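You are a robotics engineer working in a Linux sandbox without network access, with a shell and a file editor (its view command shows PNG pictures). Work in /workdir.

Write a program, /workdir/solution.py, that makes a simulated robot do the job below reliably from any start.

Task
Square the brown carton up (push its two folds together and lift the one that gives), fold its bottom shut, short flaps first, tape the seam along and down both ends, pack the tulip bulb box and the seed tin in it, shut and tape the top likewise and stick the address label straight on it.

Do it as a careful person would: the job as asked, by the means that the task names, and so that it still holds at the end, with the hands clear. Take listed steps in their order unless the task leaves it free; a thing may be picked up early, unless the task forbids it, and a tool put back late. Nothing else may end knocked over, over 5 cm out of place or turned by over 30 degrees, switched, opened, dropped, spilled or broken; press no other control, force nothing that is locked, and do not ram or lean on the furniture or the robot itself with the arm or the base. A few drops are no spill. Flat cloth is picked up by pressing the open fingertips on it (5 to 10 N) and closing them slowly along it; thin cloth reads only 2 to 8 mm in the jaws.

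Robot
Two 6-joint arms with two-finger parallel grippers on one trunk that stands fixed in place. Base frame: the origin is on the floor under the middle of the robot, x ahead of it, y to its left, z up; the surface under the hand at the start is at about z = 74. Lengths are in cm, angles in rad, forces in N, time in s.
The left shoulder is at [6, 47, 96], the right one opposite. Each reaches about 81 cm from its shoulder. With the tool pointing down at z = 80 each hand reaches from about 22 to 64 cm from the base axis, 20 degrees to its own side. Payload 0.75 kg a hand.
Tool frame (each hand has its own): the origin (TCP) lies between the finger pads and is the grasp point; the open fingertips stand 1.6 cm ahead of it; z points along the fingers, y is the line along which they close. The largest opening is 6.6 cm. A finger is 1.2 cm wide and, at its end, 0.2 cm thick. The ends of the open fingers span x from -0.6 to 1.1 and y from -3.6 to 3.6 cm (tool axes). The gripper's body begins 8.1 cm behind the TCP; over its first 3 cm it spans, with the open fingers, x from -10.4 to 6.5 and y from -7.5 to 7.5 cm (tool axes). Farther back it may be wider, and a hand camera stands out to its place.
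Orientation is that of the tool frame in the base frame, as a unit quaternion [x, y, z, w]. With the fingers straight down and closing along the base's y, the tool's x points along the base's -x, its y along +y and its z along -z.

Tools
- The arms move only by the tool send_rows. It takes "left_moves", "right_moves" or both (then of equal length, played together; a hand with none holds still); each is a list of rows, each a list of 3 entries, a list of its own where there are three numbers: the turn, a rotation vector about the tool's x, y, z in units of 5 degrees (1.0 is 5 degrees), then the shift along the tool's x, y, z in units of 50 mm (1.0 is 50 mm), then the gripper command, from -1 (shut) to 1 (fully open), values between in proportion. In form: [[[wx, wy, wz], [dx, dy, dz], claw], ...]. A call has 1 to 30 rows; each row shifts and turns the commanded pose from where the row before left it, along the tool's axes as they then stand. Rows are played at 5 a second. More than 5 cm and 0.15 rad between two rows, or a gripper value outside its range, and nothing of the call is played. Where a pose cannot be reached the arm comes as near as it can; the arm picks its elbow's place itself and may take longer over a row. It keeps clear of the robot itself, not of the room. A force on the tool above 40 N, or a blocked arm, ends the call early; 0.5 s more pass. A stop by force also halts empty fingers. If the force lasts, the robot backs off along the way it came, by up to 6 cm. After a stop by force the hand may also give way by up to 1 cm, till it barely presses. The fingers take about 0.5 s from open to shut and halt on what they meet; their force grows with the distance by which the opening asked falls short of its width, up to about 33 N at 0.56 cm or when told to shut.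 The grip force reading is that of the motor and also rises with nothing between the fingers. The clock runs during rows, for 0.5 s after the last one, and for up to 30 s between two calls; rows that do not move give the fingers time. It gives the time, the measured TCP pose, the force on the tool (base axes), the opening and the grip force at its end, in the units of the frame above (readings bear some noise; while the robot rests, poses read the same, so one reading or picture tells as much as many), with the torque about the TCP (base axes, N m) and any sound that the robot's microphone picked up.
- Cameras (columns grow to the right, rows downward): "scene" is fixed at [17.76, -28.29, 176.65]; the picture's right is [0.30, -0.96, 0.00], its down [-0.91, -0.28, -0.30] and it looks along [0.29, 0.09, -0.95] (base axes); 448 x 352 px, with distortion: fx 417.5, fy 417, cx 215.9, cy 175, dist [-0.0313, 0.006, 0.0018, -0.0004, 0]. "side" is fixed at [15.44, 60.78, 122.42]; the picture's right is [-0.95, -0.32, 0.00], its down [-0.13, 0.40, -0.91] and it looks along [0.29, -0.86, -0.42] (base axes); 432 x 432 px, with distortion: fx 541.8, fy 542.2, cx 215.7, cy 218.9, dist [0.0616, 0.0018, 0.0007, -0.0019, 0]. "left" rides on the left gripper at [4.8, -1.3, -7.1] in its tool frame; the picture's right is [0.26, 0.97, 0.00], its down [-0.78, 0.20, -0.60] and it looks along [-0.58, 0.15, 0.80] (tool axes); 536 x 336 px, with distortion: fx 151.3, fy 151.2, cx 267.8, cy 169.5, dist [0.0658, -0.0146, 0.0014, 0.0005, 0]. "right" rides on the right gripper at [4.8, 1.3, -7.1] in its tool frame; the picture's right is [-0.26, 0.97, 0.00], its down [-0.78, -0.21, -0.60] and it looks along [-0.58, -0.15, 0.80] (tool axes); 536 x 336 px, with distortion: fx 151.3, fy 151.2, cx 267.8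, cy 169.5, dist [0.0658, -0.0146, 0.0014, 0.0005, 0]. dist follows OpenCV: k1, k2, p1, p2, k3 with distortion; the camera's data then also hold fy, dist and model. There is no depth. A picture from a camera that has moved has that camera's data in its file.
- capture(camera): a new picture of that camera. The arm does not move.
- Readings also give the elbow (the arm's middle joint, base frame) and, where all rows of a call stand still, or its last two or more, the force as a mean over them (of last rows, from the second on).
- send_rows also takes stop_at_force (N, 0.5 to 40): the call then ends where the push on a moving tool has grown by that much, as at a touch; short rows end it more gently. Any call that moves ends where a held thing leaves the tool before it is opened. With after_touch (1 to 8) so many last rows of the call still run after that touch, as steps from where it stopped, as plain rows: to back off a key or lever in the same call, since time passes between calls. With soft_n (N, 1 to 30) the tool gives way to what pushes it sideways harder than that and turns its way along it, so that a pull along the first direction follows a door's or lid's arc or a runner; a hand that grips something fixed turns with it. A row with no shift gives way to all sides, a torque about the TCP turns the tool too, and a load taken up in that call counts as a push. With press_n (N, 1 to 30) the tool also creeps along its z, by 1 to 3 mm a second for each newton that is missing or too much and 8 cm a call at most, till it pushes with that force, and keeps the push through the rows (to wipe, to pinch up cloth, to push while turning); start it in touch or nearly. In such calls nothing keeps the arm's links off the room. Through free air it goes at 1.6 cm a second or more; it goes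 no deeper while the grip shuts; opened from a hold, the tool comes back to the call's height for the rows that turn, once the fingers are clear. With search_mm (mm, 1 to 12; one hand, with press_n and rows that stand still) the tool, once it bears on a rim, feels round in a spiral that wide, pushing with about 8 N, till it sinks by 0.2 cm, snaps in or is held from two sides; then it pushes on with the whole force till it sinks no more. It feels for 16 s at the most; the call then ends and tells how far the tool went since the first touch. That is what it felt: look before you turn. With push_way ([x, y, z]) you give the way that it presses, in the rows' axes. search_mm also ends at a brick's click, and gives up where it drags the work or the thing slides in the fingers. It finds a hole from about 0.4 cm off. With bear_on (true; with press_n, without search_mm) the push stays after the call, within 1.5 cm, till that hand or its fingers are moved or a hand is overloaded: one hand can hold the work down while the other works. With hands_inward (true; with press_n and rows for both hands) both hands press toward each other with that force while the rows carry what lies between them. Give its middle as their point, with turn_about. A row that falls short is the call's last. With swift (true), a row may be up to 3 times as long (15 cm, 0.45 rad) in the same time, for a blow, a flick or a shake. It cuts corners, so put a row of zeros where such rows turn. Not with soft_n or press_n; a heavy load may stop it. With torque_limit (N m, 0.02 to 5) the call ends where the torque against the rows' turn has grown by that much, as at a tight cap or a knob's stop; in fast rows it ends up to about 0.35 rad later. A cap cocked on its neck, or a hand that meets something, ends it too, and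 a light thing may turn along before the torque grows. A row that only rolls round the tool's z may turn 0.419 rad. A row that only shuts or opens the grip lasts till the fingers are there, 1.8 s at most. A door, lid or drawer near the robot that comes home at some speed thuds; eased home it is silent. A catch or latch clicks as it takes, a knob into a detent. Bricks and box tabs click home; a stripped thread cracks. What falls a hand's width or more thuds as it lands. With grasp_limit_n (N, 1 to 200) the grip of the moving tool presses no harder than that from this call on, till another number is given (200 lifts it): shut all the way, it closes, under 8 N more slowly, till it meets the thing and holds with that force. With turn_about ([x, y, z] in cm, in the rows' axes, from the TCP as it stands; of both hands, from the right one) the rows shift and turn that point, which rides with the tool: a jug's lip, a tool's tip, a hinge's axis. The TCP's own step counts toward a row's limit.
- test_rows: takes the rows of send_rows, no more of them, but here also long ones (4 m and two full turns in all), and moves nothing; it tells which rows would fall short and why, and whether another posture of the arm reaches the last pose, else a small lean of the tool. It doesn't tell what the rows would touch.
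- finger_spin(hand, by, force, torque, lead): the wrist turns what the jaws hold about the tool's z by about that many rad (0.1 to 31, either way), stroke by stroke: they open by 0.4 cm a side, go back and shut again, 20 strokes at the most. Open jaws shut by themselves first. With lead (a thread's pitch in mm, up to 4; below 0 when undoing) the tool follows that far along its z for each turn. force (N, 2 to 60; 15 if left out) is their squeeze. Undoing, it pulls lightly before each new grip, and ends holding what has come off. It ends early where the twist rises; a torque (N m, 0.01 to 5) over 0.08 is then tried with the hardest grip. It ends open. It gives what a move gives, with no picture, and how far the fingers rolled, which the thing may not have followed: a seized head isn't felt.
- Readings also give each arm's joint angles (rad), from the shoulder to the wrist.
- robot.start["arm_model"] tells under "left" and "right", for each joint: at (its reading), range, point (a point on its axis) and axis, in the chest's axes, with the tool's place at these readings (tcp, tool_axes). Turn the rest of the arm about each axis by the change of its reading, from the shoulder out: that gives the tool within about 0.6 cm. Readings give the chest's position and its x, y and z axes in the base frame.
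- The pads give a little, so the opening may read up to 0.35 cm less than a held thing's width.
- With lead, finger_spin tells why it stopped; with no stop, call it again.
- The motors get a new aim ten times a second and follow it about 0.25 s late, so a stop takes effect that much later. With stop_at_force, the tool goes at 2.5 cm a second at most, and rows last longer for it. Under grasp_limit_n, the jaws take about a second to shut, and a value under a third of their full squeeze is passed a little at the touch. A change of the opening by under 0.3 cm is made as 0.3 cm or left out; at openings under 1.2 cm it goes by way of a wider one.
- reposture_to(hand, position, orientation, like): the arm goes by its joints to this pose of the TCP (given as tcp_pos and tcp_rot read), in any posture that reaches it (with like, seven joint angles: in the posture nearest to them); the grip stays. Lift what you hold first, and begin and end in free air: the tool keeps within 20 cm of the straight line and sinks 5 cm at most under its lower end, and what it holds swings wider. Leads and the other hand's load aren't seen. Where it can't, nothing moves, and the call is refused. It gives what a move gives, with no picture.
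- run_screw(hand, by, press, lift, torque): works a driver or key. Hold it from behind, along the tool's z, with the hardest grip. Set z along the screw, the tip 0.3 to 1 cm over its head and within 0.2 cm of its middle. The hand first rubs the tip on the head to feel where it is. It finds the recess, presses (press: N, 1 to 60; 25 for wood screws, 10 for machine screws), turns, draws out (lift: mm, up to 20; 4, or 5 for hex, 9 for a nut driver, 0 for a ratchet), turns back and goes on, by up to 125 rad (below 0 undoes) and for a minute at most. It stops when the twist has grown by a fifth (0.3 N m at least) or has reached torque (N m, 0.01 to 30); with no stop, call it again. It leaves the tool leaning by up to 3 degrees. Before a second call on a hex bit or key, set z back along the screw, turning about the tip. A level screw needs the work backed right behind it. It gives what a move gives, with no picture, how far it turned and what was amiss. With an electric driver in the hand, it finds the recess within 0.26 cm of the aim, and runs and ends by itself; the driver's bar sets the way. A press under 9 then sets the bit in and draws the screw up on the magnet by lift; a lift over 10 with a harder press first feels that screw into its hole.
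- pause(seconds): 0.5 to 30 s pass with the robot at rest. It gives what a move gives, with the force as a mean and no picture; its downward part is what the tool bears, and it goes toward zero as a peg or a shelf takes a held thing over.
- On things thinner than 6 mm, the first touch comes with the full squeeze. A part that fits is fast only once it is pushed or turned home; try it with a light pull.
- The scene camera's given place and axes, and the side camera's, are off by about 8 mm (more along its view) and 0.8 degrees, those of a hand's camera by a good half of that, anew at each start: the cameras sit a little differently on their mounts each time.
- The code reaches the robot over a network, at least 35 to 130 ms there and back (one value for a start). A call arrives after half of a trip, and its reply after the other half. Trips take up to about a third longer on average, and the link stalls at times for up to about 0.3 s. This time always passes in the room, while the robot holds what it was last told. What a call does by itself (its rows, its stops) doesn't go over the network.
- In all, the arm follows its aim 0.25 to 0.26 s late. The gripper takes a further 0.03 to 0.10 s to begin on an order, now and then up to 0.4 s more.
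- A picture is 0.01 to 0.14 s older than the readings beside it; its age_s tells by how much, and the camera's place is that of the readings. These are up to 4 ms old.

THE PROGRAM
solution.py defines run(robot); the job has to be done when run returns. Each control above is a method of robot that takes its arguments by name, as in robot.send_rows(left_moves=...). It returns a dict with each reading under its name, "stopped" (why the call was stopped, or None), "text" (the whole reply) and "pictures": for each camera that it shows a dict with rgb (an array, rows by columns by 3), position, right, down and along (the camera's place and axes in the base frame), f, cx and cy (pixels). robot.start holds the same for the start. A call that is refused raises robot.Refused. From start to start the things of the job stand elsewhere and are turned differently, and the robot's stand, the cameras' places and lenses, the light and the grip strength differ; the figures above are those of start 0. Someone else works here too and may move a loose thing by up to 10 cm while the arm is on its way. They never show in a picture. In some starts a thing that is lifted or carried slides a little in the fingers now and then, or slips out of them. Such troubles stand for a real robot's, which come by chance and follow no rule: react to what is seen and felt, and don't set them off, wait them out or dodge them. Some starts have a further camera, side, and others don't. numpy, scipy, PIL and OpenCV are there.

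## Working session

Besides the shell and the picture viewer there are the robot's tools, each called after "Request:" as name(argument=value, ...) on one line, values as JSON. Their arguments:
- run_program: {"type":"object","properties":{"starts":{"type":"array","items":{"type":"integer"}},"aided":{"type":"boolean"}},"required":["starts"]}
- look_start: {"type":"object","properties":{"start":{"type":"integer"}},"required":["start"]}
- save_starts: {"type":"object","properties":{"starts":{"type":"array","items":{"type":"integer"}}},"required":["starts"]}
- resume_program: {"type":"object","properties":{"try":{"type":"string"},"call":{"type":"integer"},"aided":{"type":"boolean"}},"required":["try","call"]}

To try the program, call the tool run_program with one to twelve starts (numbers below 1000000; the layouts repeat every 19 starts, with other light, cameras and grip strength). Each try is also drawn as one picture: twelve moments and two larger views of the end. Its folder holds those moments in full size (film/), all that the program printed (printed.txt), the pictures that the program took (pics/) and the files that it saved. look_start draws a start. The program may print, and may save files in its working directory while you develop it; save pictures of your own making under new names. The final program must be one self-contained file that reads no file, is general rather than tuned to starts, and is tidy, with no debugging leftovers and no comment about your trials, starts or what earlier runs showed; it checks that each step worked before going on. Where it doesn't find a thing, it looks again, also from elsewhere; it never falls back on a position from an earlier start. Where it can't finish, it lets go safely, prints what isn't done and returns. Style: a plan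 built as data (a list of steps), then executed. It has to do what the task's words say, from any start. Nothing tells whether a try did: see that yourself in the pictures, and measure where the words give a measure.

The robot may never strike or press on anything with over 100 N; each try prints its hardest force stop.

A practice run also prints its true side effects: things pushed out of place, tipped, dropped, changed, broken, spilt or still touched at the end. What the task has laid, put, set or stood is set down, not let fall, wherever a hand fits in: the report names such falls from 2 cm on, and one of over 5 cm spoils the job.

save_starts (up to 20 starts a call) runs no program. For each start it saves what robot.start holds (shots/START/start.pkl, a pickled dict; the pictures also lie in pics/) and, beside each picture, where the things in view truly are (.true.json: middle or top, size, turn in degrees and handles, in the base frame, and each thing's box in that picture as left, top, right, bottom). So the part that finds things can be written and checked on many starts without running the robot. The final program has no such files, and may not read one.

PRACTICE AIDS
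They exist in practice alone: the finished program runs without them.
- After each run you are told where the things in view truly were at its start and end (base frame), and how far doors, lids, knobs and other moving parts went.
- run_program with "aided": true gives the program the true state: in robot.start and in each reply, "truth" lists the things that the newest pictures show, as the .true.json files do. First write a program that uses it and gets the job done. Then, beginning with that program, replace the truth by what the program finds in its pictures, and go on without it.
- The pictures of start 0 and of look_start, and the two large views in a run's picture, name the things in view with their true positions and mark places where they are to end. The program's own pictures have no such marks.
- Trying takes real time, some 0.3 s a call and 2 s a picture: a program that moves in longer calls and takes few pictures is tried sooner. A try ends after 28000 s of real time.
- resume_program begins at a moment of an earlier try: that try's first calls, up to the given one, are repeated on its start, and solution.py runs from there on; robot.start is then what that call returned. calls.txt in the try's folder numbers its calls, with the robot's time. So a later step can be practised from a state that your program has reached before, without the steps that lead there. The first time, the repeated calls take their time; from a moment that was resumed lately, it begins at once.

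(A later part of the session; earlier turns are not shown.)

```bash
cd /workdir; cat src/30_camera.py src/35_fit.py
```

```text
# ---------------------------------------------------------------- pictures and calibration

CELL = 0.25  # cell size of top views
SURVEY = {  # joint angles that show each hand camera the table in many ways
    "left": [(-1.0, 0.35, 1.6, 0.6, 0.7, -1.85), (-0.78, 0.35, 1.4, -0.1, 1.2, -0.85),
             (-1.0, 0.7, 1.05, -0.8, 0.6, -0.7), (-0.9, 0.25, 1.6, -0.05, 1.0, 0.2),
             (-0.45, 0.05, 1.95, -0.85, 1.05, 0.9), (-1.1, 0.45, 1.25, 0.05, 1.3, 1.4),
             (-0.76, 0.3, 1.5, -0.1, 1.15, 2.1), (-0.8, 0.4, 1.35, -0.75, 0.7, 2.6)],
    "right": [(0.15, -0.24, 2.17, 0.0, 1.17, -1.9), (0.8, -0.05, 1.95, -0.1, 1.05, -1.2),
              (0.5, 0.05, 2.05, 0.85, 0.9, -0.1), (0.65, -0.05, 2.1, -0.45, 0.9, 0.5),
              (-0.05, -0.2, 2.3, 1.25, 1.4, 0.85), (-0.3, -0.2, 2.25, 1.05, 1.0, 1.4),
              (0.9, 0.5, 1.1, -0.2, 1.4, 1.65), (0.7, 0.1, 1.6, 0.0, 1.35, 2.3)]}


class Picture:
    """A picture with its camera's place."""

    covered = True  # whether the grey arms may hide something in it

    def __init__(self, data):
        self.rgb = np.asarray(data["rgb"])
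        self.log = np.log(self.rgb.astype(np.float32) + 12)
        self.p = vec(*data["position"])
        self.R = frame(vec(*data["along"]), vec(*data["right"]))
        self.K = np.array([[data["f"], 0, data["cx"]], [0, data.get("fy", data["f"]), data["cy"]], [0, 0, 1]])
        self.dist = vec(*data.get("dist", [0] * 5))

    @cached_property
    def tints(self):
        """Red over green, green over blue and brightness, with the table as the measure of the light."""
        green = is_green(self.log)
        log = self.log - (np.median(self.log[green], 0) if green.mean() > 0.01 else vec(4.55, 4.82, 4.57))
        return log[..., 0] - log[..., 1] - 0.27, log[..., 1] - log[..., 2] + 0.25, log.mean(-1)

    @cached_property
    def shades(self):
        """For each kind of surface, how much each pixel looks like it, from -1 to 1."""
        warm, yellow, light = self.tints

        def shade(*terms):
            return np.clip(np.min(terms, 0), -1, 1).astype(np.float32)

        colourless = shade((warm + 0.13) / 0.1, (0.16 - warm) / 0.08, (0.21 - yellow) / 0.1)
        pale = shade(colourless, (light - 0.05) / 0.25)
        return {"card": shade((warm + 0.02) / 0.15, (yellow - 0.18) / 0.12),
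                "lit card": shade((warm + 0.02) / 0.15, (light - 0.05) / 0.3),
                "red": shade((warm - 0.35) / 0.2, (0.36 - yellow) / 0.2),
                "grey": shade((warm + 0.16) / 0.06, (0.12 - warm) / 0.06, (0.13 - yellow) / 0.06, (0.05 - light) / 0.15),
                "metal": shade(colourless, (light + 0.12) / 0.2), "pale": pale, "paper": pale}

    def nudge(self, by):
        self.p, self.R = self.p + by[:3], rot(by[3:]) @ self.R

    def pixel(self, points):
        local = (np.asarray(points) - self.p) @ self.R
        x, y = np.moveaxis(local[..., :2] / np.maximum(local[..., 2:], 1e-3), -1, 0)
        k1, k2, p1, p2, k3 = self.dist
        r = np.minimum(x * x + y * y, 4.5)
        gain = 1 + r * (k1 + r * (k2 + r * k3))
        bent = [x * gain + 2 * p1 * x * y + p2 * (r + 2 * x * x), y * gain + p1 * (r + 2 * y * y) + 2 * p2 * x * y]
        return np.stack(bent, -1) * np.diag(self.K)[:2] + self.K[:2, 2]

    def ray(self, pixels):
        pixels = np.asarray(pixels, float)
        flat = cv2.undistortPoints(pixels.reshape(-1, 1, 2), self.K, self.dist).reshape(pixels.shape)
        return np.concatenate([flat, np.ones_like(flat[..., :1])], -1) @ self.R.T

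    def ground(self, pixels, z):
        """Where the rays through these pixels meet height z."""
        ray = self.ray(pixels)
        return self.p + ray * (z - self.p[2]) / ray[..., 2:]

    def sample(self, image, points):
        """The image's values at a two-dimensional array of points."""
        where = np.clip(self.pixel(points), -9, 2000).astype(np.float32)
        return cv2.remap(image, where[..., 0], where[..., 1], cv2.INTER_LINEAR)


def floor_grid(z=TABLE, cell=CELL):
    x, y = np.meshgrid(np.arange(85, 10, -cell), np.arange(50, -85, -cell), indexing="ij")
    return np.stack([x, y, np.full_like(x, z)], -1)


def morph(mask, operation, radius):
    size = 2 * int(radius) + 1
    disk = cv2.getStructuringElement(cv2.MORPH_ELLIPSE, (size, size))
    return cv2.morphologyEx(mask.astype(np.uint8), operation, disk) > 0


def largest(mask):
    labels, count = ndimage.label(mask)
    return labels == 1 + np.argmax(np.bincount(labels.ravel())[1:]) if count else mask


def blur(image, sigma):
    return cv2.GaussianBlur(image.astype(np.float32), (0, 0), sigma)


def is_green(log):
    return (log[..., 1] - log[..., 0] > 0.13) & (log[..., 1] - log[..., 2] > 0.05)


def is_brown(log):
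    warmth = log[..., 0] - log[..., 1]
    return (warmth > 0.08) & (warmth < 0.45) & (log[..., 1] - log[..., 2] > 0.2)


def table_map(scene):
    """Points on the table and the flat carton, and which of them are that."""
    points = floor_grid()
    log = scene.sample(scene.log, points)
    card = morph(largest(morph(is_brown(log), cv2.MORPH_OPEN, 4)), cv2.MORPH_CLOSE, 8)
    wood = largest(morph(is_green(log), cv2.MORPH_CLOSE, 2))
    points[..., 2] += blur(morph(card, cv2.MORPH_DILATE, 1), 2)
    return points, morph(morph(wood | card, cv2.MORPH_CLOSE, 3), cv2.MORPH_ERODE, 4)


def drift(points, camera):
    """How what is seen at points of a level plane drifts as the camera shifts and turns."""
    ray = points - camera
    move = np.concatenate([np.broadcast_to(np.eye(3), (len(ray), 3, 3)), np.cross(np.eye(3), ray[:, None])], 1)
    return move[..., :2] - ray[:, None, :2] * move[..., 2:] / ray[:, None, 2:]


def mismatch(scene, picture, flat, points, usable, scale):
    """Normal equations, in both cameras' poses, of the difference between their top views."""
    ray = points - picture.p
    near = norm(ray, axis=-1)
    seen = (usable & (picture.sample(flat, points) > 0.9) & (-ray[..., 2] > 0.33 * near)).astype(np.float32)
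    if seen.sum() * CELL**2 < 300:
        return None
    crop = ndimage.find_objects(seen.astype(int))[0]
    points, seen, shrink = points[crop], seen[crop], max(1, int(scale / CELL / 1.2))

    def small(image):
        size = (image.shape[1] // shrink, image.shape[0] // shrink)
        return cv2.resize(image.astype(np.float32), size, interpolation=cv2.INTER_AREA)

    weight, cells = small(seen), small(points)
    cell, inside = abs(cells[0, 0, 0] - cells[1, 0, 0]), weight > 0.9

    def features(source):
        log = small(source.sample(source.log, points) * seen[..., None])
        hue, light, wide = (blur(layer, k * scale / cell) / np.maximum(blur(weight, k * scale / cell), 1e-3) for
                            layer, k in ((log[..., 0] - log[..., 1], 1), (log.mean(-1), 1), (log.mean(-1), 3)))
        return np.stack([hue, light - wide], -1)

    ours, theirs = features(picture), features(scene)
    slope = -np.stack(np.gradient((ours + theirs) / 2, axis=(0, 1)), -1)[inside] / cell
    ours, theirs, cells = ours[inside], theirs[inside], cells[inside].astype(float)
    error = ours - theirs * np.clip((ours.std(0) + 0.01) / (theirs.std(0) + 0.01), 0.7, 1.4)
    error -= np.median(error, 0)
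    J = np.einsum("nfk,npk->nfp", slope, np.concatenate([drift(cells, picture.p), -drift(cells, scene.p)], 1))
    noise = np.maximum(1.5 * np.median(np.abs(error), 0), 0.008) + 0.25 * scale * norm(slope, axis=-1)
    trust = np.minimum(1, 30 / small(near[crop])[inside])[:, None] * cell / max(scale, 0.5)
    weighted = (J * (trust**2 / 30 / (noise**2 + 0.25 * error**2))[..., None]).reshape(-1, 12)
    return weighted.T @ J.reshape(-1, 12), weighted.T @ error.ravel(), np.corrcoef(ours[:, 0], theirs[:, 0])[0, 1]


def register(scene, picture, points, usable):
    """Move a hand picture's camera till its top view matches the scene's; give the fit's weights."""
    soft = blur(picture.log, 0.7)
    flat = morph(morph(is_green(soft) | is_brown(soft), cv2.MORPH_CLOSE, 2), cv2.MORPH_ERODE, 1).astype(np.float32)
    given, prior = Pose(picture.p, picture.R), np.diag(vec(1.5, 1.5, 1.5, 0.1, 0.1, 0.1) ** -2)
    for scale in (2.5, 1.2, 0.6, 0.3):
        for gain in (1.5, 1.5, 1.5, 1, 1):
            found = mismatch(scene, picture, flat, points, usable, scale)
            if found is None:
                return None
            H, slope, likeness = found
            moved = np.r_[picture.p - given.p, rotvec(picture.R @ given.R.T)]
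            picture.nudge(gain * np.linalg.solve(H[:6, :6] + prior, slope[:6] - prior @ moved))
    return H if likeness > 0.8 else None


class Eyes:
    """Takes pictures and knows where the cameras truly are."""

    def __init__(self, rig):
        self.rig = rig
        self.scene_error = np.zeros(6)
        self.mounts, self.latest = {}, {}
        for hand, arm in rig.arms.items():
            picture, tool = Picture(rig.robot.start["pictures"][hand]), forward(hand, arm.q)
            self.mounts[hand] = Pose(tool.R.T @ (picture.p - tool.p), tool.R.T @ picture.R)

    def capture(self, camera):
        return Picture(self.rig.robot.capture(camera=camera)["pictures"][camera])

    def joints(self, hand, picture):
        """The joint readings that go with a hand picture."""
        R = picture.R @ self.mounts[hand].R.T
        return inverse(hand, Pose(picture.p - R @ self.mounts[hand].p, R), self.rig.arms[hand].q)

    def camera(self, arm, q):
        tool, mount = arm.true(q), self.mounts[arm.hand]
        R = tool.R @ mount.R
        return Pose(tool.p + tool.R @ mount.p + R @ arm.mount[:3], R @ rot(arm.mount[3:]))

    def look(self, camera="scene"):
        """A picture with its camera's true place; the same one till an arm has moved."""
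        moves, picture = self.latest.get(camera, (None, None))
        if moves == self.rig.moves:
            return picture
        picture = self.capture(camera)
        self.latest[camera] = self.rig.moves, picture
        if camera == "scene":
            picture.nudge(self.scene_error)
            picture.covered = not all(arm.parked for arm in self.rig.arms.values())
        else:
            picture.p, picture.R = self.camera(self.rig.arms[camera], self.joints(camera, picture))
        return picture

    def survey(self, hand):
        """Find the hand camera's place, as the scene camera has it, in many postures."""
        scene, shots = self.capture("scene"), []
        for q in SURVEY[hand]:
            self.rig.swing(**{hand: vec(*q)})
            self.rig.stay(hand, rows=2)
            picture = self.capture(hand)
            shots.append((picture, self.joints(hand, picture)))
        self.rig.swing(**{hand: PARK[hand]})
        points, usable = table_map(scene)
        fits = [(picture, q, register(scene, picture, points, usable)) for picture, q in shots]
        return [(hand, q, Pose(picture.p, picture.R), H) for picture, q, H in fits if H is not None]

    def calibrate(self, views):
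        """Fit the joints' offsets and the cameras' errors to surveyed views; give each view's misfit."""
        spread = np.r_[0.5, 0.5, 0.8, rad([0.5] * 3), np.tile(
            np.r_[rad([1.2, 0.4, 0.4, 3, 2, 2]), [0.15] * 3, 0.35, 0.35, 0.6, rad([0.35] * 3)], 2)]
        slack = np.diag(vec(0.1, 0.1, 0.1, 0.002, 0.002, 0.002) ** 2)
        terms = [(np.linalg.solve(H[:6, :6], H[:6, 6:]),
                  np.linalg.cholesky(np.linalg.inv(np.linalg.inv(H[:6, :6]) + slack)).T) for *_, H in views]

        def errors(x):
            self.scene_error, *parts = np.split(x * spread, [6, 12, 15, 21, 27, 30])
            for i, arm in enumerate(self.rig.arms.values()):
                arm.offset, arm.base, arm.mount = parts[3 * i:3 * i + 3]
            found = []
            for (hand, q, seen, _), (coupling, weight) in zip(views, terms):
                model = self.camera(self.rig.arms[hand], q)
                error = np.r_[model.p - seen.p, rotvec(model.R @ seen.R.T)]
                found.append(weight @ (error + coupling @ self.scene_error))
            return np.array(found)

        x, trust = np.zeros(len(spread)), np.ones((len(views), 1))
        for _ in range(4):
            x = least_squares(lambda v: np.r_[(trust * errors(v)).ravel(), v], x, method="lm", xtol=1e-3).x
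            misfit = (errors(x) ** 2).sum(1)
            trust = (1 + misfit[:, None] / 20) ** -0.5
        return misfit


# ---------------------------------------------------------------- fitting shapes to pictures
# A shape is a list of convex parts, each given by the shade that it shows and by its corners.

def cuboid(s, t, z):
    return vec(*product(*map(np.atleast_1d, (s, t, z))))


def drum(s, t, z, radius):
    return np.vstack([cuboid(s + radius * cos(angle), t + radius * sin(angle), z) for angle in range(0, 360, 15)])


def search(picture, shape, z, yaws, barred=lambda points: False):
    """The place where a top view is most like the shape."""
    cell = 0.5
    half = int(max(norm(corners[:, :2], axis=1).max() for _, corners in shape) / cell) + 5
    views = [picture.sample(picture.shades[shade], floor_grid(z + corners[:, 2].max(), cell)) for shade, corners in shape]
    grid, found = floor_grid(z, cell), []
    penalty = 9.0 * barred(grid)
    for yaw in yaws:
        likeness = -penalty
        for (_, corners), view in zip(shape, views):
            inside = np.zeros((2 * half + 1,) * 2, np.uint8)
            outline = half - (corners @ turn(Z, yaw).T)[:, 1::-1] / cell
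            cv2.fillConvexPoly(inside, cv2.convexHull(outline.round().astype(np.int32)), 1)
            ring = morph(inside, cv2.MORPH_DILATE, 4) & (inside == 0)
            likeness = likeness + cv2.filter2D(view, -1, inside / inside.sum() - ring / ring.sum())
        found.append((likeness.max(), Place(grid.reshape(-1, 3)[likeness.argmax()], yaw)))
    return max(found, key=lambda f: f[0])[1]


def rim(picture, corners):
    """Weights of the corners that give points round a part's silhouette, and the outward way at each."""
    local = (corners - picture.p) @ picture.R
    hull = cv2.convexHull((local[:, :2] / np.maximum(local[:, 2:], 0.1)).astype(np.float32), returnPoints=False)[:, 0]
    weights, sides, pick = [], [], np.eye(len(corners))
    for a, b in zip(hull, np.roll(hull, -1)):
        across = np.cross(corners[b] - corners[a], unit(corners[a] - picture.p))
        count = int(norm(across) / 0.7 + 0.6)
        weights += [pick[a] + (i + 0.5) / count * (pick[b] - pick[a]) for i in range(count)]
        sides += [corners[b] - corners[a]] * count
    points = np.reshape(weights, (-1, len(corners))) @ corners
    along = picture.pixel(points + 0.01 * np.reshape(sides, (-1, 3))) - picture.pixel(points)
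    return np.reshape(weights, (-1, len(corners))), along[:, ::-1] * (1, -1) / norm(along, axis=1, keepdims=True).clip(1e-9)


def edges(picture, model, x, steps, reach):
    """How far (cm) the pictured edges lie outside the model's, where they show, and how that changes with x."""
    variants = [model(x + step) for step in np.diag(steps)]
    offsets, slopes, shown, hidden = [], [], [], []
    for i, (shade, corners) in enumerate(model(x)):
        weights, outward = rim(picture, corners)
        pixels = picture.pixel(weights @ corners)
        scale = norm(picture.pixel(weights @ corners + 0.1 * picture.R[:, 0]) - pixels, axis=1).clip(1e-3) / 0.1
        line = pixels[:, None] + np.linspace(-reach, reach, 15)[:, None] * (outward * scale[:, None])[:, None]
        profile, grey = (cv2.remap(picture.shades[kind], *np.moveaxis(line.clip(-9, 2000).astype(np.float32), -1, 0),
                                   cv2.INTER_LINEAR, borderValue=np.nan) for kind in (shade, "grey"))
        inner, outer = np.nan_to_num(profile[:, :2].mean(1)), np.nan_to_num(profile[:, -2:].mean(1))
        hidden.append(np.isnan(profile).any(1) | (grey[:, -2:].mean(1) > 0) & (picture.covered and shade != "paper"))
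        shown.append((inner - outer > 0.9) & ~hidden[-1])
        offsets.append(reach * (2 * np.nan_to_num(profile.mean(1)) - inner - outer) / np.maximum(inner - outer, 0.1))
        slopes.append(np.column_stack([((picture.pixel(weights @ variant[i][1]) - pixels) * outward).sum(1) / scale
                                       for variant in variants]))
    return [np.concatenate(part) for part in (offsets, slopes, shown, hidden)]


def fit(pictures, model, start, spread, reaches=(2.4, 2.4, 1.5, 1.5, 0.9, 0.9, 0.7)):
    """The numbers x that make model(x) match the pictures, and the share of its open edges that then do."""
    spread, change = vec(*spread), np.zeros(len(start))
    for reach in reaches:
        found = [edges(picture, model, start + change * spread, 0.02 * spread, reach) for picture in pictures]
        offset, slope, shown, hidden = map(np.concatenate, zip(*found))
        slope, step = slope / 0.02, 0 * change
        for _ in range(3):
            weight = shown / ((0.25 * reach) ** 2 + (offset - slope @ step) ** 2) / 3
            step = np.linalg.solve((slope.T * weight) @ slope + np.eye(len(step)), (slope.T * weight) @ offset - change)
        change = change + step
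    matched = shown & (np.abs(offset - slope @ step) < 0.3)
    return start + change * spread, matched.sum() / max((~hidden).sum(), 0.5 * len(hidden))


def locate(pictures, shape, guess, extras=(), spread=(3, 3, 10)):
    """Fit a shape that stands level near a place; extras are further numbers that the shape takes."""
    def model(x):
        place = Place((*x[:2], guess.p[2]), x[2])
        return [(shade, place.world(corners)) for shade, corners in shape(*x[3:])]

    x, match = fit(pictures, model, vec(*guess.p[:2], guess.yaw, *extras), spread)
    return Place((*x[:2], guess.p[2]), x[2]), x[3:], match
```

```bash
cd /workdir; cat src/40_things.py src/45_job.py src/55_square.py
```

```text
# ---------------------------------------------------------------- the things' measures and shapes

CARD, FLAP = 0.35, 7.5
LONG, WIDE, HIGH = 10.68, 7.68, 5.15  # from the carton's middle to its walls' and long flaps' creases
FLAT = 2 * (LONG + WIDE)  # from fold to fold of the flat carton
ON_FLAPS, ON_BOTTOM = TABLE + 2 * HIGH + FLAP - 0.05, TABLE + 2 * HIGH + 0.1  # heights of the upper creases
ROLLER, ROLLER_RADIUS = vec(23.45, -3.27, 0), 1.25  # in the gun's frame, from the handle's middle
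NOSE, GUN_LEVEL = 24.0, TABLE + 2.9
GUN_HEFT = vec(45, 4, 0)
PINCH = 0.6  # how far ahead of the TCP a handle pivots
LABEL, LABEL_LEVEL = (11.4, 7.6), TABLE + 7.5

Item = namedtuple("Item", "name length width height oblong weight tilt")
TULIPS = Item("tulip bulb box", 13.0, 5.2, 7.0, True, 1.5, 5)
TIN = Item("seed tin", 5.5, 5.5, 7.5, False, 1.0, 0)


def both_ways(half):
    return -half, half


def tube_shape(angle):
    """The lying carton, from its left fold, with its side walls raised by angle."""
    s, z = 2 * WIDE * cos(angle), 2 * WIDE * abs(sin(angle))
    ends, width = vec(0.22, 2 * LONG - 0.22), both_ways(HIGH + FLAP + 0.1)
    return [("card", np.vstack([cuboid(ends, width, (0, CARD)), cuboid(ends + s, width, z + 1.5 * CARD)]))]


def box_shape(level, shear=0, near=0, far=0, left=0, right=0, *sway):
    """The standing carton, from the middle of its upper creases, with its flaps bent in by these angles."""
    def walls(z):
        return cuboid(both_ways(LONG + CARD / 2), both_ways(WIDE + CARD / 2), z)

    def flap(out, half, reach, z, angle):
        crease = np.outer(both_ways(half), np.cross(Z, out)) + (reach + CARD / 2) * out + z * Z
        return np.vstack([crease, crease + FLAP * (cos(angle) * Z - sin(angle) * out)])

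    parts = [walls((-2 * HIGH, 0))]
    if level == ON_FLAPS:
        parts.append(np.vstack([walls(-2 * HIGH), walls(TABLE - level) + (*sway, 0)]))
    if near < 80:
        parts += [flap(-Y, LONG - 0.2, WIDE, 0, near), flap(Y, LONG - 0.2, WIDE, 0, far)]
    if left < 30:
        parts += [flap(-X, WIDE - 0.3, LONG, -0.4, left), flap(X, WIDE - 0.3, LONG, -0.4, right)]
    parts = [("card", part) for part in parts] + [("lit card", walls(CARD / 2))] * int(near >= 80)
    return [(shade, part + np.outer(part[:, 1] * sin(shear), X)) for shade, part in parts]


def item_shape(item):
    if item.oblong:
        return [("pale", cuboid(both_ways(item.length / 2), both_ways(item.width / 2), (0, item.height)))]
    return [("metal", drum(0, 0, item.height, item.width / 2))]


def label_shape():
    return [("paper", cuboid(both_ways(LABEL[0] / 2), both_ways(LABEL[1] / 2), 0))]


def feeder_shape():
    """The label, and the feeder's top on three sides of it."""
    rims = ((6.2, 8.5), (-6, 6)), ((-3, 8), (4.3, 6)), ((-3, 8), (-6, -4.3))
    return label_shape() + [("grey", cuboid(s, t, 0)) for s, t in rims]


def gun_shape():
    return [("red", cuboid((-6, 6), (-1.2, 1.2), (-1.7, 1.7))), ("red", drum(12.4, 2.5, 2.5, 3.8)),
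            ("card", drum(12.4, 2.5, (-2.4, 2.4), 5.5))]


class Block:
    """A level box that stands for a thing in the way."""

    def __init__(self, place, s, t, z):
        low, high = vec(s, t, z).T
        self.place, self.half = place.moved(*(low + high) / 2), (high - low) / 2

    def distance(self, points, level=False):
        return (np.abs(self.place.local(points)) - self.half)[..., :2 if level else 3].max(-1)


def item_block(item, place):
    return Block(place, both_ways(item.length / 2), both_ways(item.width / 2), (0, item.height))


def feeder_blocks(label):
    return [Block(label, (-3.3, 8.6), (-6.2, 6.2), (-9, 0)), Block(label, (-5.7, 0), (-3.8, 3.8), (-1, 0))]


def gun_blocks(gun):
    return [Block(gun, s, t, (-4, 2.9)) for s, t in (((-6, 6), (-1.2, 1.2)), ((5, 18), (-3, 8)), ((18, 24.7), (-4.5, 3)))]


ORIGIN = Place((0, 0, 0), 0)
STAND = Block(ORIGIN, (-40, 17.8), (-90, 90), (0, 84.2))  # with the gap that the robot keeps from it


# ---------------------------------------------------------------- finding the things

LOOKOUT = {"left": tip(vec(24, 14, 108), aim(-25, 78)), "right": tip(vec(26, -38, 108), aim(0, 78))}
ALL_ROUND = range(-180, 180, 10)
OPEN, CREASED, SHUT = (0, 0, 0, 0), (0, 0, 53, 53), (90, 90, 90, 90)  # angles of an end's flaps


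def held_pose(angle, along, across, up, roll, yaw):
    """The gun in the tool's frame, swung by angle from the fingers' line."""
    R = turn(Y, angle - 90) @ rot(rad(vec(roll, 0, yaw)))
    return Pose(R @ vec(along, across, up), R)


class Job:
    """The robot and what is known of the things on its table."""

    def __init__(self, robot):
        self.rig = Rig(robot)
        self.eyes = Eyes(self.rig)
        self.attempt = 0  # of the step at hand
        self.table = self.leaflet = self.label = self.gun = None
        self.flat, self.angle = None, 0  # the lying carton's left fold, and how far it is raised
        self.box = None  # the middle of the standing carton's upper creases
        self.held = None  # the gun in the right hand
        self.items = {}
        self.places = {}  # where the carton is to be for each stage
        self.label_grip = None  # azimuth and pitch of the fingers that hold the label

    def views(self, lookouts=HANDS):
        """The scene camera's picture, then those of the hands, raised over the table."""
        yield self.eyes.look()
        for hand in lookouts:
            self.rig.fly(**{hand: LOOKOUT[hand]})
            self.rig.stay(hand, rows=2)
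            picture = self.eyes.look(hand)
            self.rig.park(hand)
            yield picture

    def find(self, name, seek, needed, lookouts=HANDS):
        for picture in self.views(lookouts):
            place, extras, match = seek(picture)
            self.report(name, place, extras, match, picture)
            if match >= needed:
                return place, extras
        raise Trouble(f"the {name} is not to be seen")

    def fixtures(self):
        return [STAND, *self.leaflet, *feeder_blocks(self.label), *gun_blocks(self.gun)]

    def find_table(self):
        """The table's outline, and the leaflet that leans at its back."""
        picture, grid = self.eyes.look(), floor_grid()
        wood = morph(morph(is_green(picture.sample(picture.log, grid)), cv2.MORPH_CLOSE, 3), cv2.MORPH_OPEN, 7)
        if wood.sum() * CELL**2 < 1500:
            raise Trouble("the table is not to be seen")
        self.table = ConvexHull(grid[wood, :2]).equations
        pale = (picture.sample(picture.shades["pale"], grid) > 0) & (self.inland(grid) > 0)
        for block in feeder_blocks(self.label):
            pale &= block.distance(grid, level=True) > 5
        sheet, self.leaflet = largest(morph(pale, cv2.MORPH_CLOSE, 3)), []
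        if sheet.sum() * CELL**2 > 130:
            middle, (s, t), yaw = cv2.minAreaRect(grid[sheet, :2].astype(np.float32))
            self.leaflet = [Block(Place(vec(*middle, TABLE) + 0.5 * z * X, yaw), both_ways(s / 2), both_ways(t / 2), (0, z + 4))
                            for z in (0, 4, 8, 12)]

    def inland(self, points):
        """How far within the table's outline points lie."""
        return -(points[..., :2] @ self.table[:, :2].T + self.table[:, 2]).max(-1)

    def find_label(self):
        self.label, _ = self.find("label", lambda picture: locate(
            [picture], label_shape, search(picture, feeder_shape(), LABEL_LEVEL, ALL_ROUND)), 0.65)

    def find_gun(self):
        self.gun, _ = self.find("tape gun", lambda picture: locate(
            [picture], gun_shape, search(picture, gun_shape()[:2], GUN_LEVEL, ALL_ROUND)), 0.55, HANDS[::-1])

    def seek_item(self, picture, item):
        near = [(block, 7) for block in self.leaflet] + [(block, 1) for block in feeder_blocks(self.label)]
        near += [(item_block(TULIPS, self.items[TULIPS]), 1)] if item == TIN else []

        def barred(points):
            return np.any([self.inland(points) < -1, *[block.distance(points, level=True) < by for block, by in near]], 0)

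        guesses = [search(picture, item_shape(item), TABLE, range(0, 180, 10) if item.oblong else [0], barred)]
        guesses += [self.items[item]] if item in self.items else []
        return max((locate([picture], lambda: item_shape(item), guess) for guess in guesses), key=lambda found: found[2])

    def find_item(self, item):
        self.items[item], _ = self.find(item.name, lambda picture: self.seek_item(picture, item), 0.7)
        return self.items[item]

    def confirm_item(self, item):
        """Make sure, from the left hand just over it, that an item is still where it was seen."""
        picture, place = self.eyes.look("left"), self.items[item]
        seen, _, match = locate([picture], lambda: item_shape(item), place)
        self.report(item.name, seen, (), match, picture)
        if match < 0.3 or norm(seen.p - place.p) > 0.9 or item.oblong and abs(seen.yaw - place.yaw) > 8:
            raise Trouble(f"the {item.name} has been moved")

    def find_lying_carton(self):
        def seek(picture):
            fits = [locate([picture], tube_shape, search(picture, tube_shape(angle), TABLE, range(-135, -39, 5)),
                           [angle], (3, 3, 10, spread)) for angle, spread in ((2, 1), (28, 12), (55, 15), (85, 15))]
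            return max(fits, key=lambda found: found[2])

        self.flat, (self.angle,) = self.find("lying carton", seek, 0.6)

    def find_box(self, near, flaps, lookouts=HANDS):
        """Look for the standing carton near a place, then all over; give its shear."""
        level, shut = near.p[2], flaps == SHUT
        spread = 2, 2, 8, 4 if flaps == OPEN and level == ON_FLAPS else 1, *[0.1 if shut else 3] * 4, 0.4, 0.4
        top = [("card", cuboid(both_ways(LONG), both_ways(WIDE), 0))]

        def seek(picture):
            guesses = near, search(picture, top, level, near.yaw + np.arange(-60, 61, 10))
            return max((locate([picture], lambda *x: box_shape(level, *x), guess, (0, *flaps, 0, 0), spread)
                        for guess in guesses), key=lambda found: found[2])

        self.box, extras = self.find("standing carton", seek, 0.45 if shut else 0.28, lookouts)
        return extras[0]

    def find_gun_in_hand(self):
        """See how far the gun has swung in the pinch."""
        arm, pictures = self.rig.right, [self.eyes.look(), self.eyes.look("right")]
        tool, shape = arm.pose, gun_shape() + [("grey", drum(*ROLLER[:2], (-2.4, 2.4), ROLLER_RADIUS))]

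        def model(x):
            held = held_pose(*x)
            return [(shade, (corners @ held.R.T + held.p) @ tool.R.T + tool.p) for shade, corners in shape]

        x, match = max((fit(pictures[:1], model, vec(angle, 0, 0, 0.9, 0, 0), (8, 0.6, 0.2, 0.3, 1.5, 1.5))
                        for angle in (26, 34, 42, 50, 58)), key=lambda found: found[1])
        self.report("held", None, x, match, pictures[0])
        if match < 0.15:
            raise Trouble("the tape gun is not to be seen in the hand")
        self.hold_gun(held_pose(*x))

    def hold_gun(self, held):
        self.held = held
        self.rig.right.lever, self.rig.right.heft = held.p + held.R @ ROLLER, held.R @ GUN_HEFT


# ---------------------------------------------------------------- squaring the carton and standing it up
# The lying carton's frame has its origin on the table at the left fold, and s toward the right fold.

def on_flat(flat, z):
    return flat.tool(FLAT / 2, 0, z, 180, 90, 90)


def at_left_fold(flat, s, z, pitch=66):
    return flat.tool(s, 0, z, 0, pitch, -90)


def at_right_fold(flat, s, z, pitch=92):
    return flat.tool(FLAT + s + 0.2 + 0.015 * (pitch - 80), 0, z, 180, pitch, 90)


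def behind_left_fold(flat, s, z=1.4):
    return flat.tool(s, 0, z, 0, 35)


def astride_fold(flat, angle, sink=0.8):
    """The open right hand, with one finger on the top wall and the other outside the raised right fold."""
    pitch = 65
    back = 6.6 * (sin(pitch) + cos(pitch) / np.tan(rad(max(angle, pitch)))) - 3.3 * sin(pitch)
    s, z = 2 * (LONG + WIDE * cos(angle)) + 0.15, CARD + 2 * WIDE * sin(angle)
    return flat.tool(s - back, 0, z - sink - 3.3 * cos(pitch), 180, pitch, 90)


def slide_carton(job, goal):
    """Press on the flat carton and take it along, circling a little where it has to turn much."""
    rig, start = job.rig, job.flat
    ends = [place.moved(FLAT / 2) for place in (start, goal)]
    laps = int(max(0, abs(wrap(goal.yaw - start.yaw)) / 2 - norm(ends[1].p - ends[0].p)) / 7 + 0.8)
    path = []
    for share in np.linspace(0, 1, 8 * laps + 2):
        middle, round_about = ends[0].toward(ends[1], share), 1.2 * (heading(360 * laps * share) - X)
        path.append(on_flat(Place(middle.p + round_about, middle.yaw).moved(-FLAT / 2), 0.7))
    rig.right.grip = 1
    rig.fly(right=[on_flat(start, 12), *path])
    rig.move(right=on_flat(start, 2.5))
    rig.settle("right")
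    rig.move(right=path[0], step=0.6)
    rig.press(right=-8 * Z)
    rig.move(right=path, step=0.7, swing=0.04, hold=2)
    rig.press(right=0 * Z)
    rig.move(right=on_flat(goal, 12))
    rig.park()
    job.flat = goal


def crack_carton(job, left_pitch, right_pitches, force):
    """Push the two folds together, and lift the right one as it gives."""
    rig, flat = job.rig, job.flat
    along = flat.way(1)

    def rising(angle, off=0):
        return flat.tool(2 * (LONG + WIDE * cos(angle)) + 0.45 + off, 0, 2 * WIDE * sin(angle) - 0.6, 180, 88, 90)

    rig.left.grip = rig.right.grip = -1
    rig.fly(left=[at_left_fold(flat, *stage) for stage in ((-2, 10, 60), (-1, 0, left_pitch), (-1, 0, 52))],
            right=[at_right_fold(flat, 1, 12), at_right_fold(flat, 1, 0), rising(70)])
    rig.move(left=at_left_fold(flat, -1, 3, left_pitch), right=at_right_fold(flat, 1, 3))
    rig.settle(*HANDS)
    rig.move(left=at_left_fold(flat, -1, 1.2, left_pitch), right=at_right_fold(flat, 1, 1.2), step=0.4)
    rig.touch("left", at_left_fold(flat, -1, -1.5, left_pitch), 7)
    rig.press(left=-10 * Z)
    rig.touch("right", at_right_fold(flat, 1, -1.5), 7)
    (s, _, left_z), (_, _, right_z) = flat.local(tip_of(rig.left.target)), flat.local(tip_of(rig.right.pose))
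    job.trace("floor", left_z, right_z)
    flat = flat.moved(s + 0.3)
    rig.move(right=at_right_fold(flat, -0.3, right_z + 0.1, right_pitches[0]), step=0.3)
    rig.press(rows=6, left=0.85 * force * along - 10 * Z, right=-force * along)
    job.trace("hands")
    rig.move(right=at_right_fold(flat, -0.3, 1.8, right_pitches[0]), step=0.4)
    rig.move(right=[at_right_fold(flat, -0.3, 1.8, pitch) for pitch in right_pitches[1:]], swing=0.02, hold=2)
    job.trace("hands")
    for angles, push in ((range(15, 36, 5), 6), (range(40, 71, 5), 3)):
        rig.move(left=[at_left_fold(flat, -0.3, left_z, np.interp(a, (35, 65), (left_pitch, 52))) for a in angles],
                 right=[rising(a) for a in angles], step=1, push={"left": 0.8 * push * along - 8 * Z, "right": -push * along})
        job.trace("hands")
    rig.move(right=[rising(55), rising(40), rising(35, 3), shifted(rising(35, 3), 8 * Z)], step=1.5, push={"right": 0 * Z})
    rig.press(left=0 * Z)
    rig.move(left=[at_left_fold(flat, -1.8, 1, 52), at_left_fold(flat, -2.5, 10, 52)], step=1.5)
    rig.park()
    job.angle = 25


def overbend_carton(job, shift):
    """Raise the walls, take the carton right by shift, and lean it well past square, so that it springs back to square."""
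    rig, flat, first = job.rig, job.flat, min(job.angle, 95)
    along, moved = flat.way(1), flat.moved(shift)
    near = shifted(astride_fold(flat, first, 0), 2.2 * along)
    rig.left.grip = rig.right.grip = 1
    rig.fly(left=[behind_left_fold(flat, -3, 10), behind_left_fold(flat, -2), behind_left_fold(moved, 0)],
            right=[shifted(near, 8 * Z), near, astride_fold(flat, 100), astride_fold(moved, 135)])
    rig.move(left=behind_left_fold(flat, -2, 2.5), right=shifted(near, 1.5 * Z))
    rig.settle(*HANDS, within=0.25)
    rig.move(left=[behind_left_fold(flat, s) for s in (-1.3, -0.4)], right=[near, astride_fold(flat, first + 1, 0)], step=1.2)
    for last, push in ((55, 2), (100, 1.5)):
        angles = np.arange(last, first, -5)[::-1]
        if len(angles):
            rig.move(left=[behind_left_fold(flat, -0.4 - 0.005 * a) for a in angles],
                     right=[astride_fold(flat, a) for a in angles], step=1,
                     push={"left": 0.8 * push * along, "right": -push * along})
            first = last
            job.trace("tube")
    if shift:
        rig.move(left=behind_left_fold(moved, -0.9, 2), right=astride_fold(moved, 100), step=1, push={"left": 1.5 * along})
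    rig.press(right=-2 * along - 6 * Z)
    rig.move(left=[behind_left_fold(moved, s, z) for s, z in ((-5, 4), (-8, 12), (-12, 21))], step=2, push={"left": 0 * Z})
    rig.move(right=[astride_fold(moved, a) for a in range(105, 136, 5)], step=1, hold=8)
    job.trace("tube")
    rig.move(right=[astride_fold(moved, a, 0.5) for a in range(130, 99, -5)], step=1, push={"right": 0 * Z})
    rig.move(right=shifted(rig.right.target, -8 * rig.right.target.R[:, 2]))
    rig.park()
    job.flat, job.angle = moved, 85


def to_near_flap(top, pitch, swivel):
    """The way of the right hand onto the near flap of the lying carton's top wall."""
    def hand(depth, extra):
        R = aim(top.yaw + 90, pitch + extra, -90) @ turn(Y, swivel)
        return tip(top.at(0, -HIGH - 1.3) - depth * R[:, 2], R)

    return [shifted(hand(9, 10), 7 * Z), shifted(hand(8.5, 5), -1.3 * Z), shifted(hand(4, 2), -0.5 * Z), hand(0, 0)]


def top_wall(flat, angle):
    return flat.moved(LONG + 2 * WIDE * cos(angle), 0, CARD / 2 + 2 * WIDE * sin(angle))


def standing_up(top, goal, pitch, swivel):
    """The way of the pinched flap from the lying carton to the one that stands on its top flaps."""
    def hand(place, z, pitch):
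        return tip(place.at(z=z), aim(place.yaw + 90, pitch, -90) @ turn(Y, swivel))

    start, end = top.moved(t=-HIGH - 1.3), goal.moved(t=WIDE, z=1.3)
    return [hand(start, 11, pitch), hand(start.toward(end, 0.4), 15, 42), hand(end.moved(t=-3), 10, 72),
            hand(end, 3.5, 87), hand(end, -0.3, 87), hand(end, 8, 80)]


def stand_carton(job, goal, pitch, swivel):
    """Pinch a bottom flap, let the carton hang from it, and set it down on its top flaps."""
    rig, top = job.rig, top_wall(job.flat, job.angle)
    approach, way = to_near_flap(top, pitch, swivel), standing_up(top, goal, pitch, swivel)
    rig.right.grip = 1
    rig.fly(right=approach + way)
    rig.move(right=approach[1])
    rig.settle("right")
    rig.move(right=approach[2:], step=1.5)
    rig.jaws(rows=6, limit=15, right=-1)
    job.trace("hands")
    rig.move(right=way[:4], push={"right": 0.9 * Z})
    rig.settle("right")
    rig.move(right=way[4], step=0.7, hold=1, push={"right": 0 * Z})
    job.trace("hands")
    rig.jaws(right=0)
    rig.move(right=way[5])
    rig.park()
    job.box = goal
```

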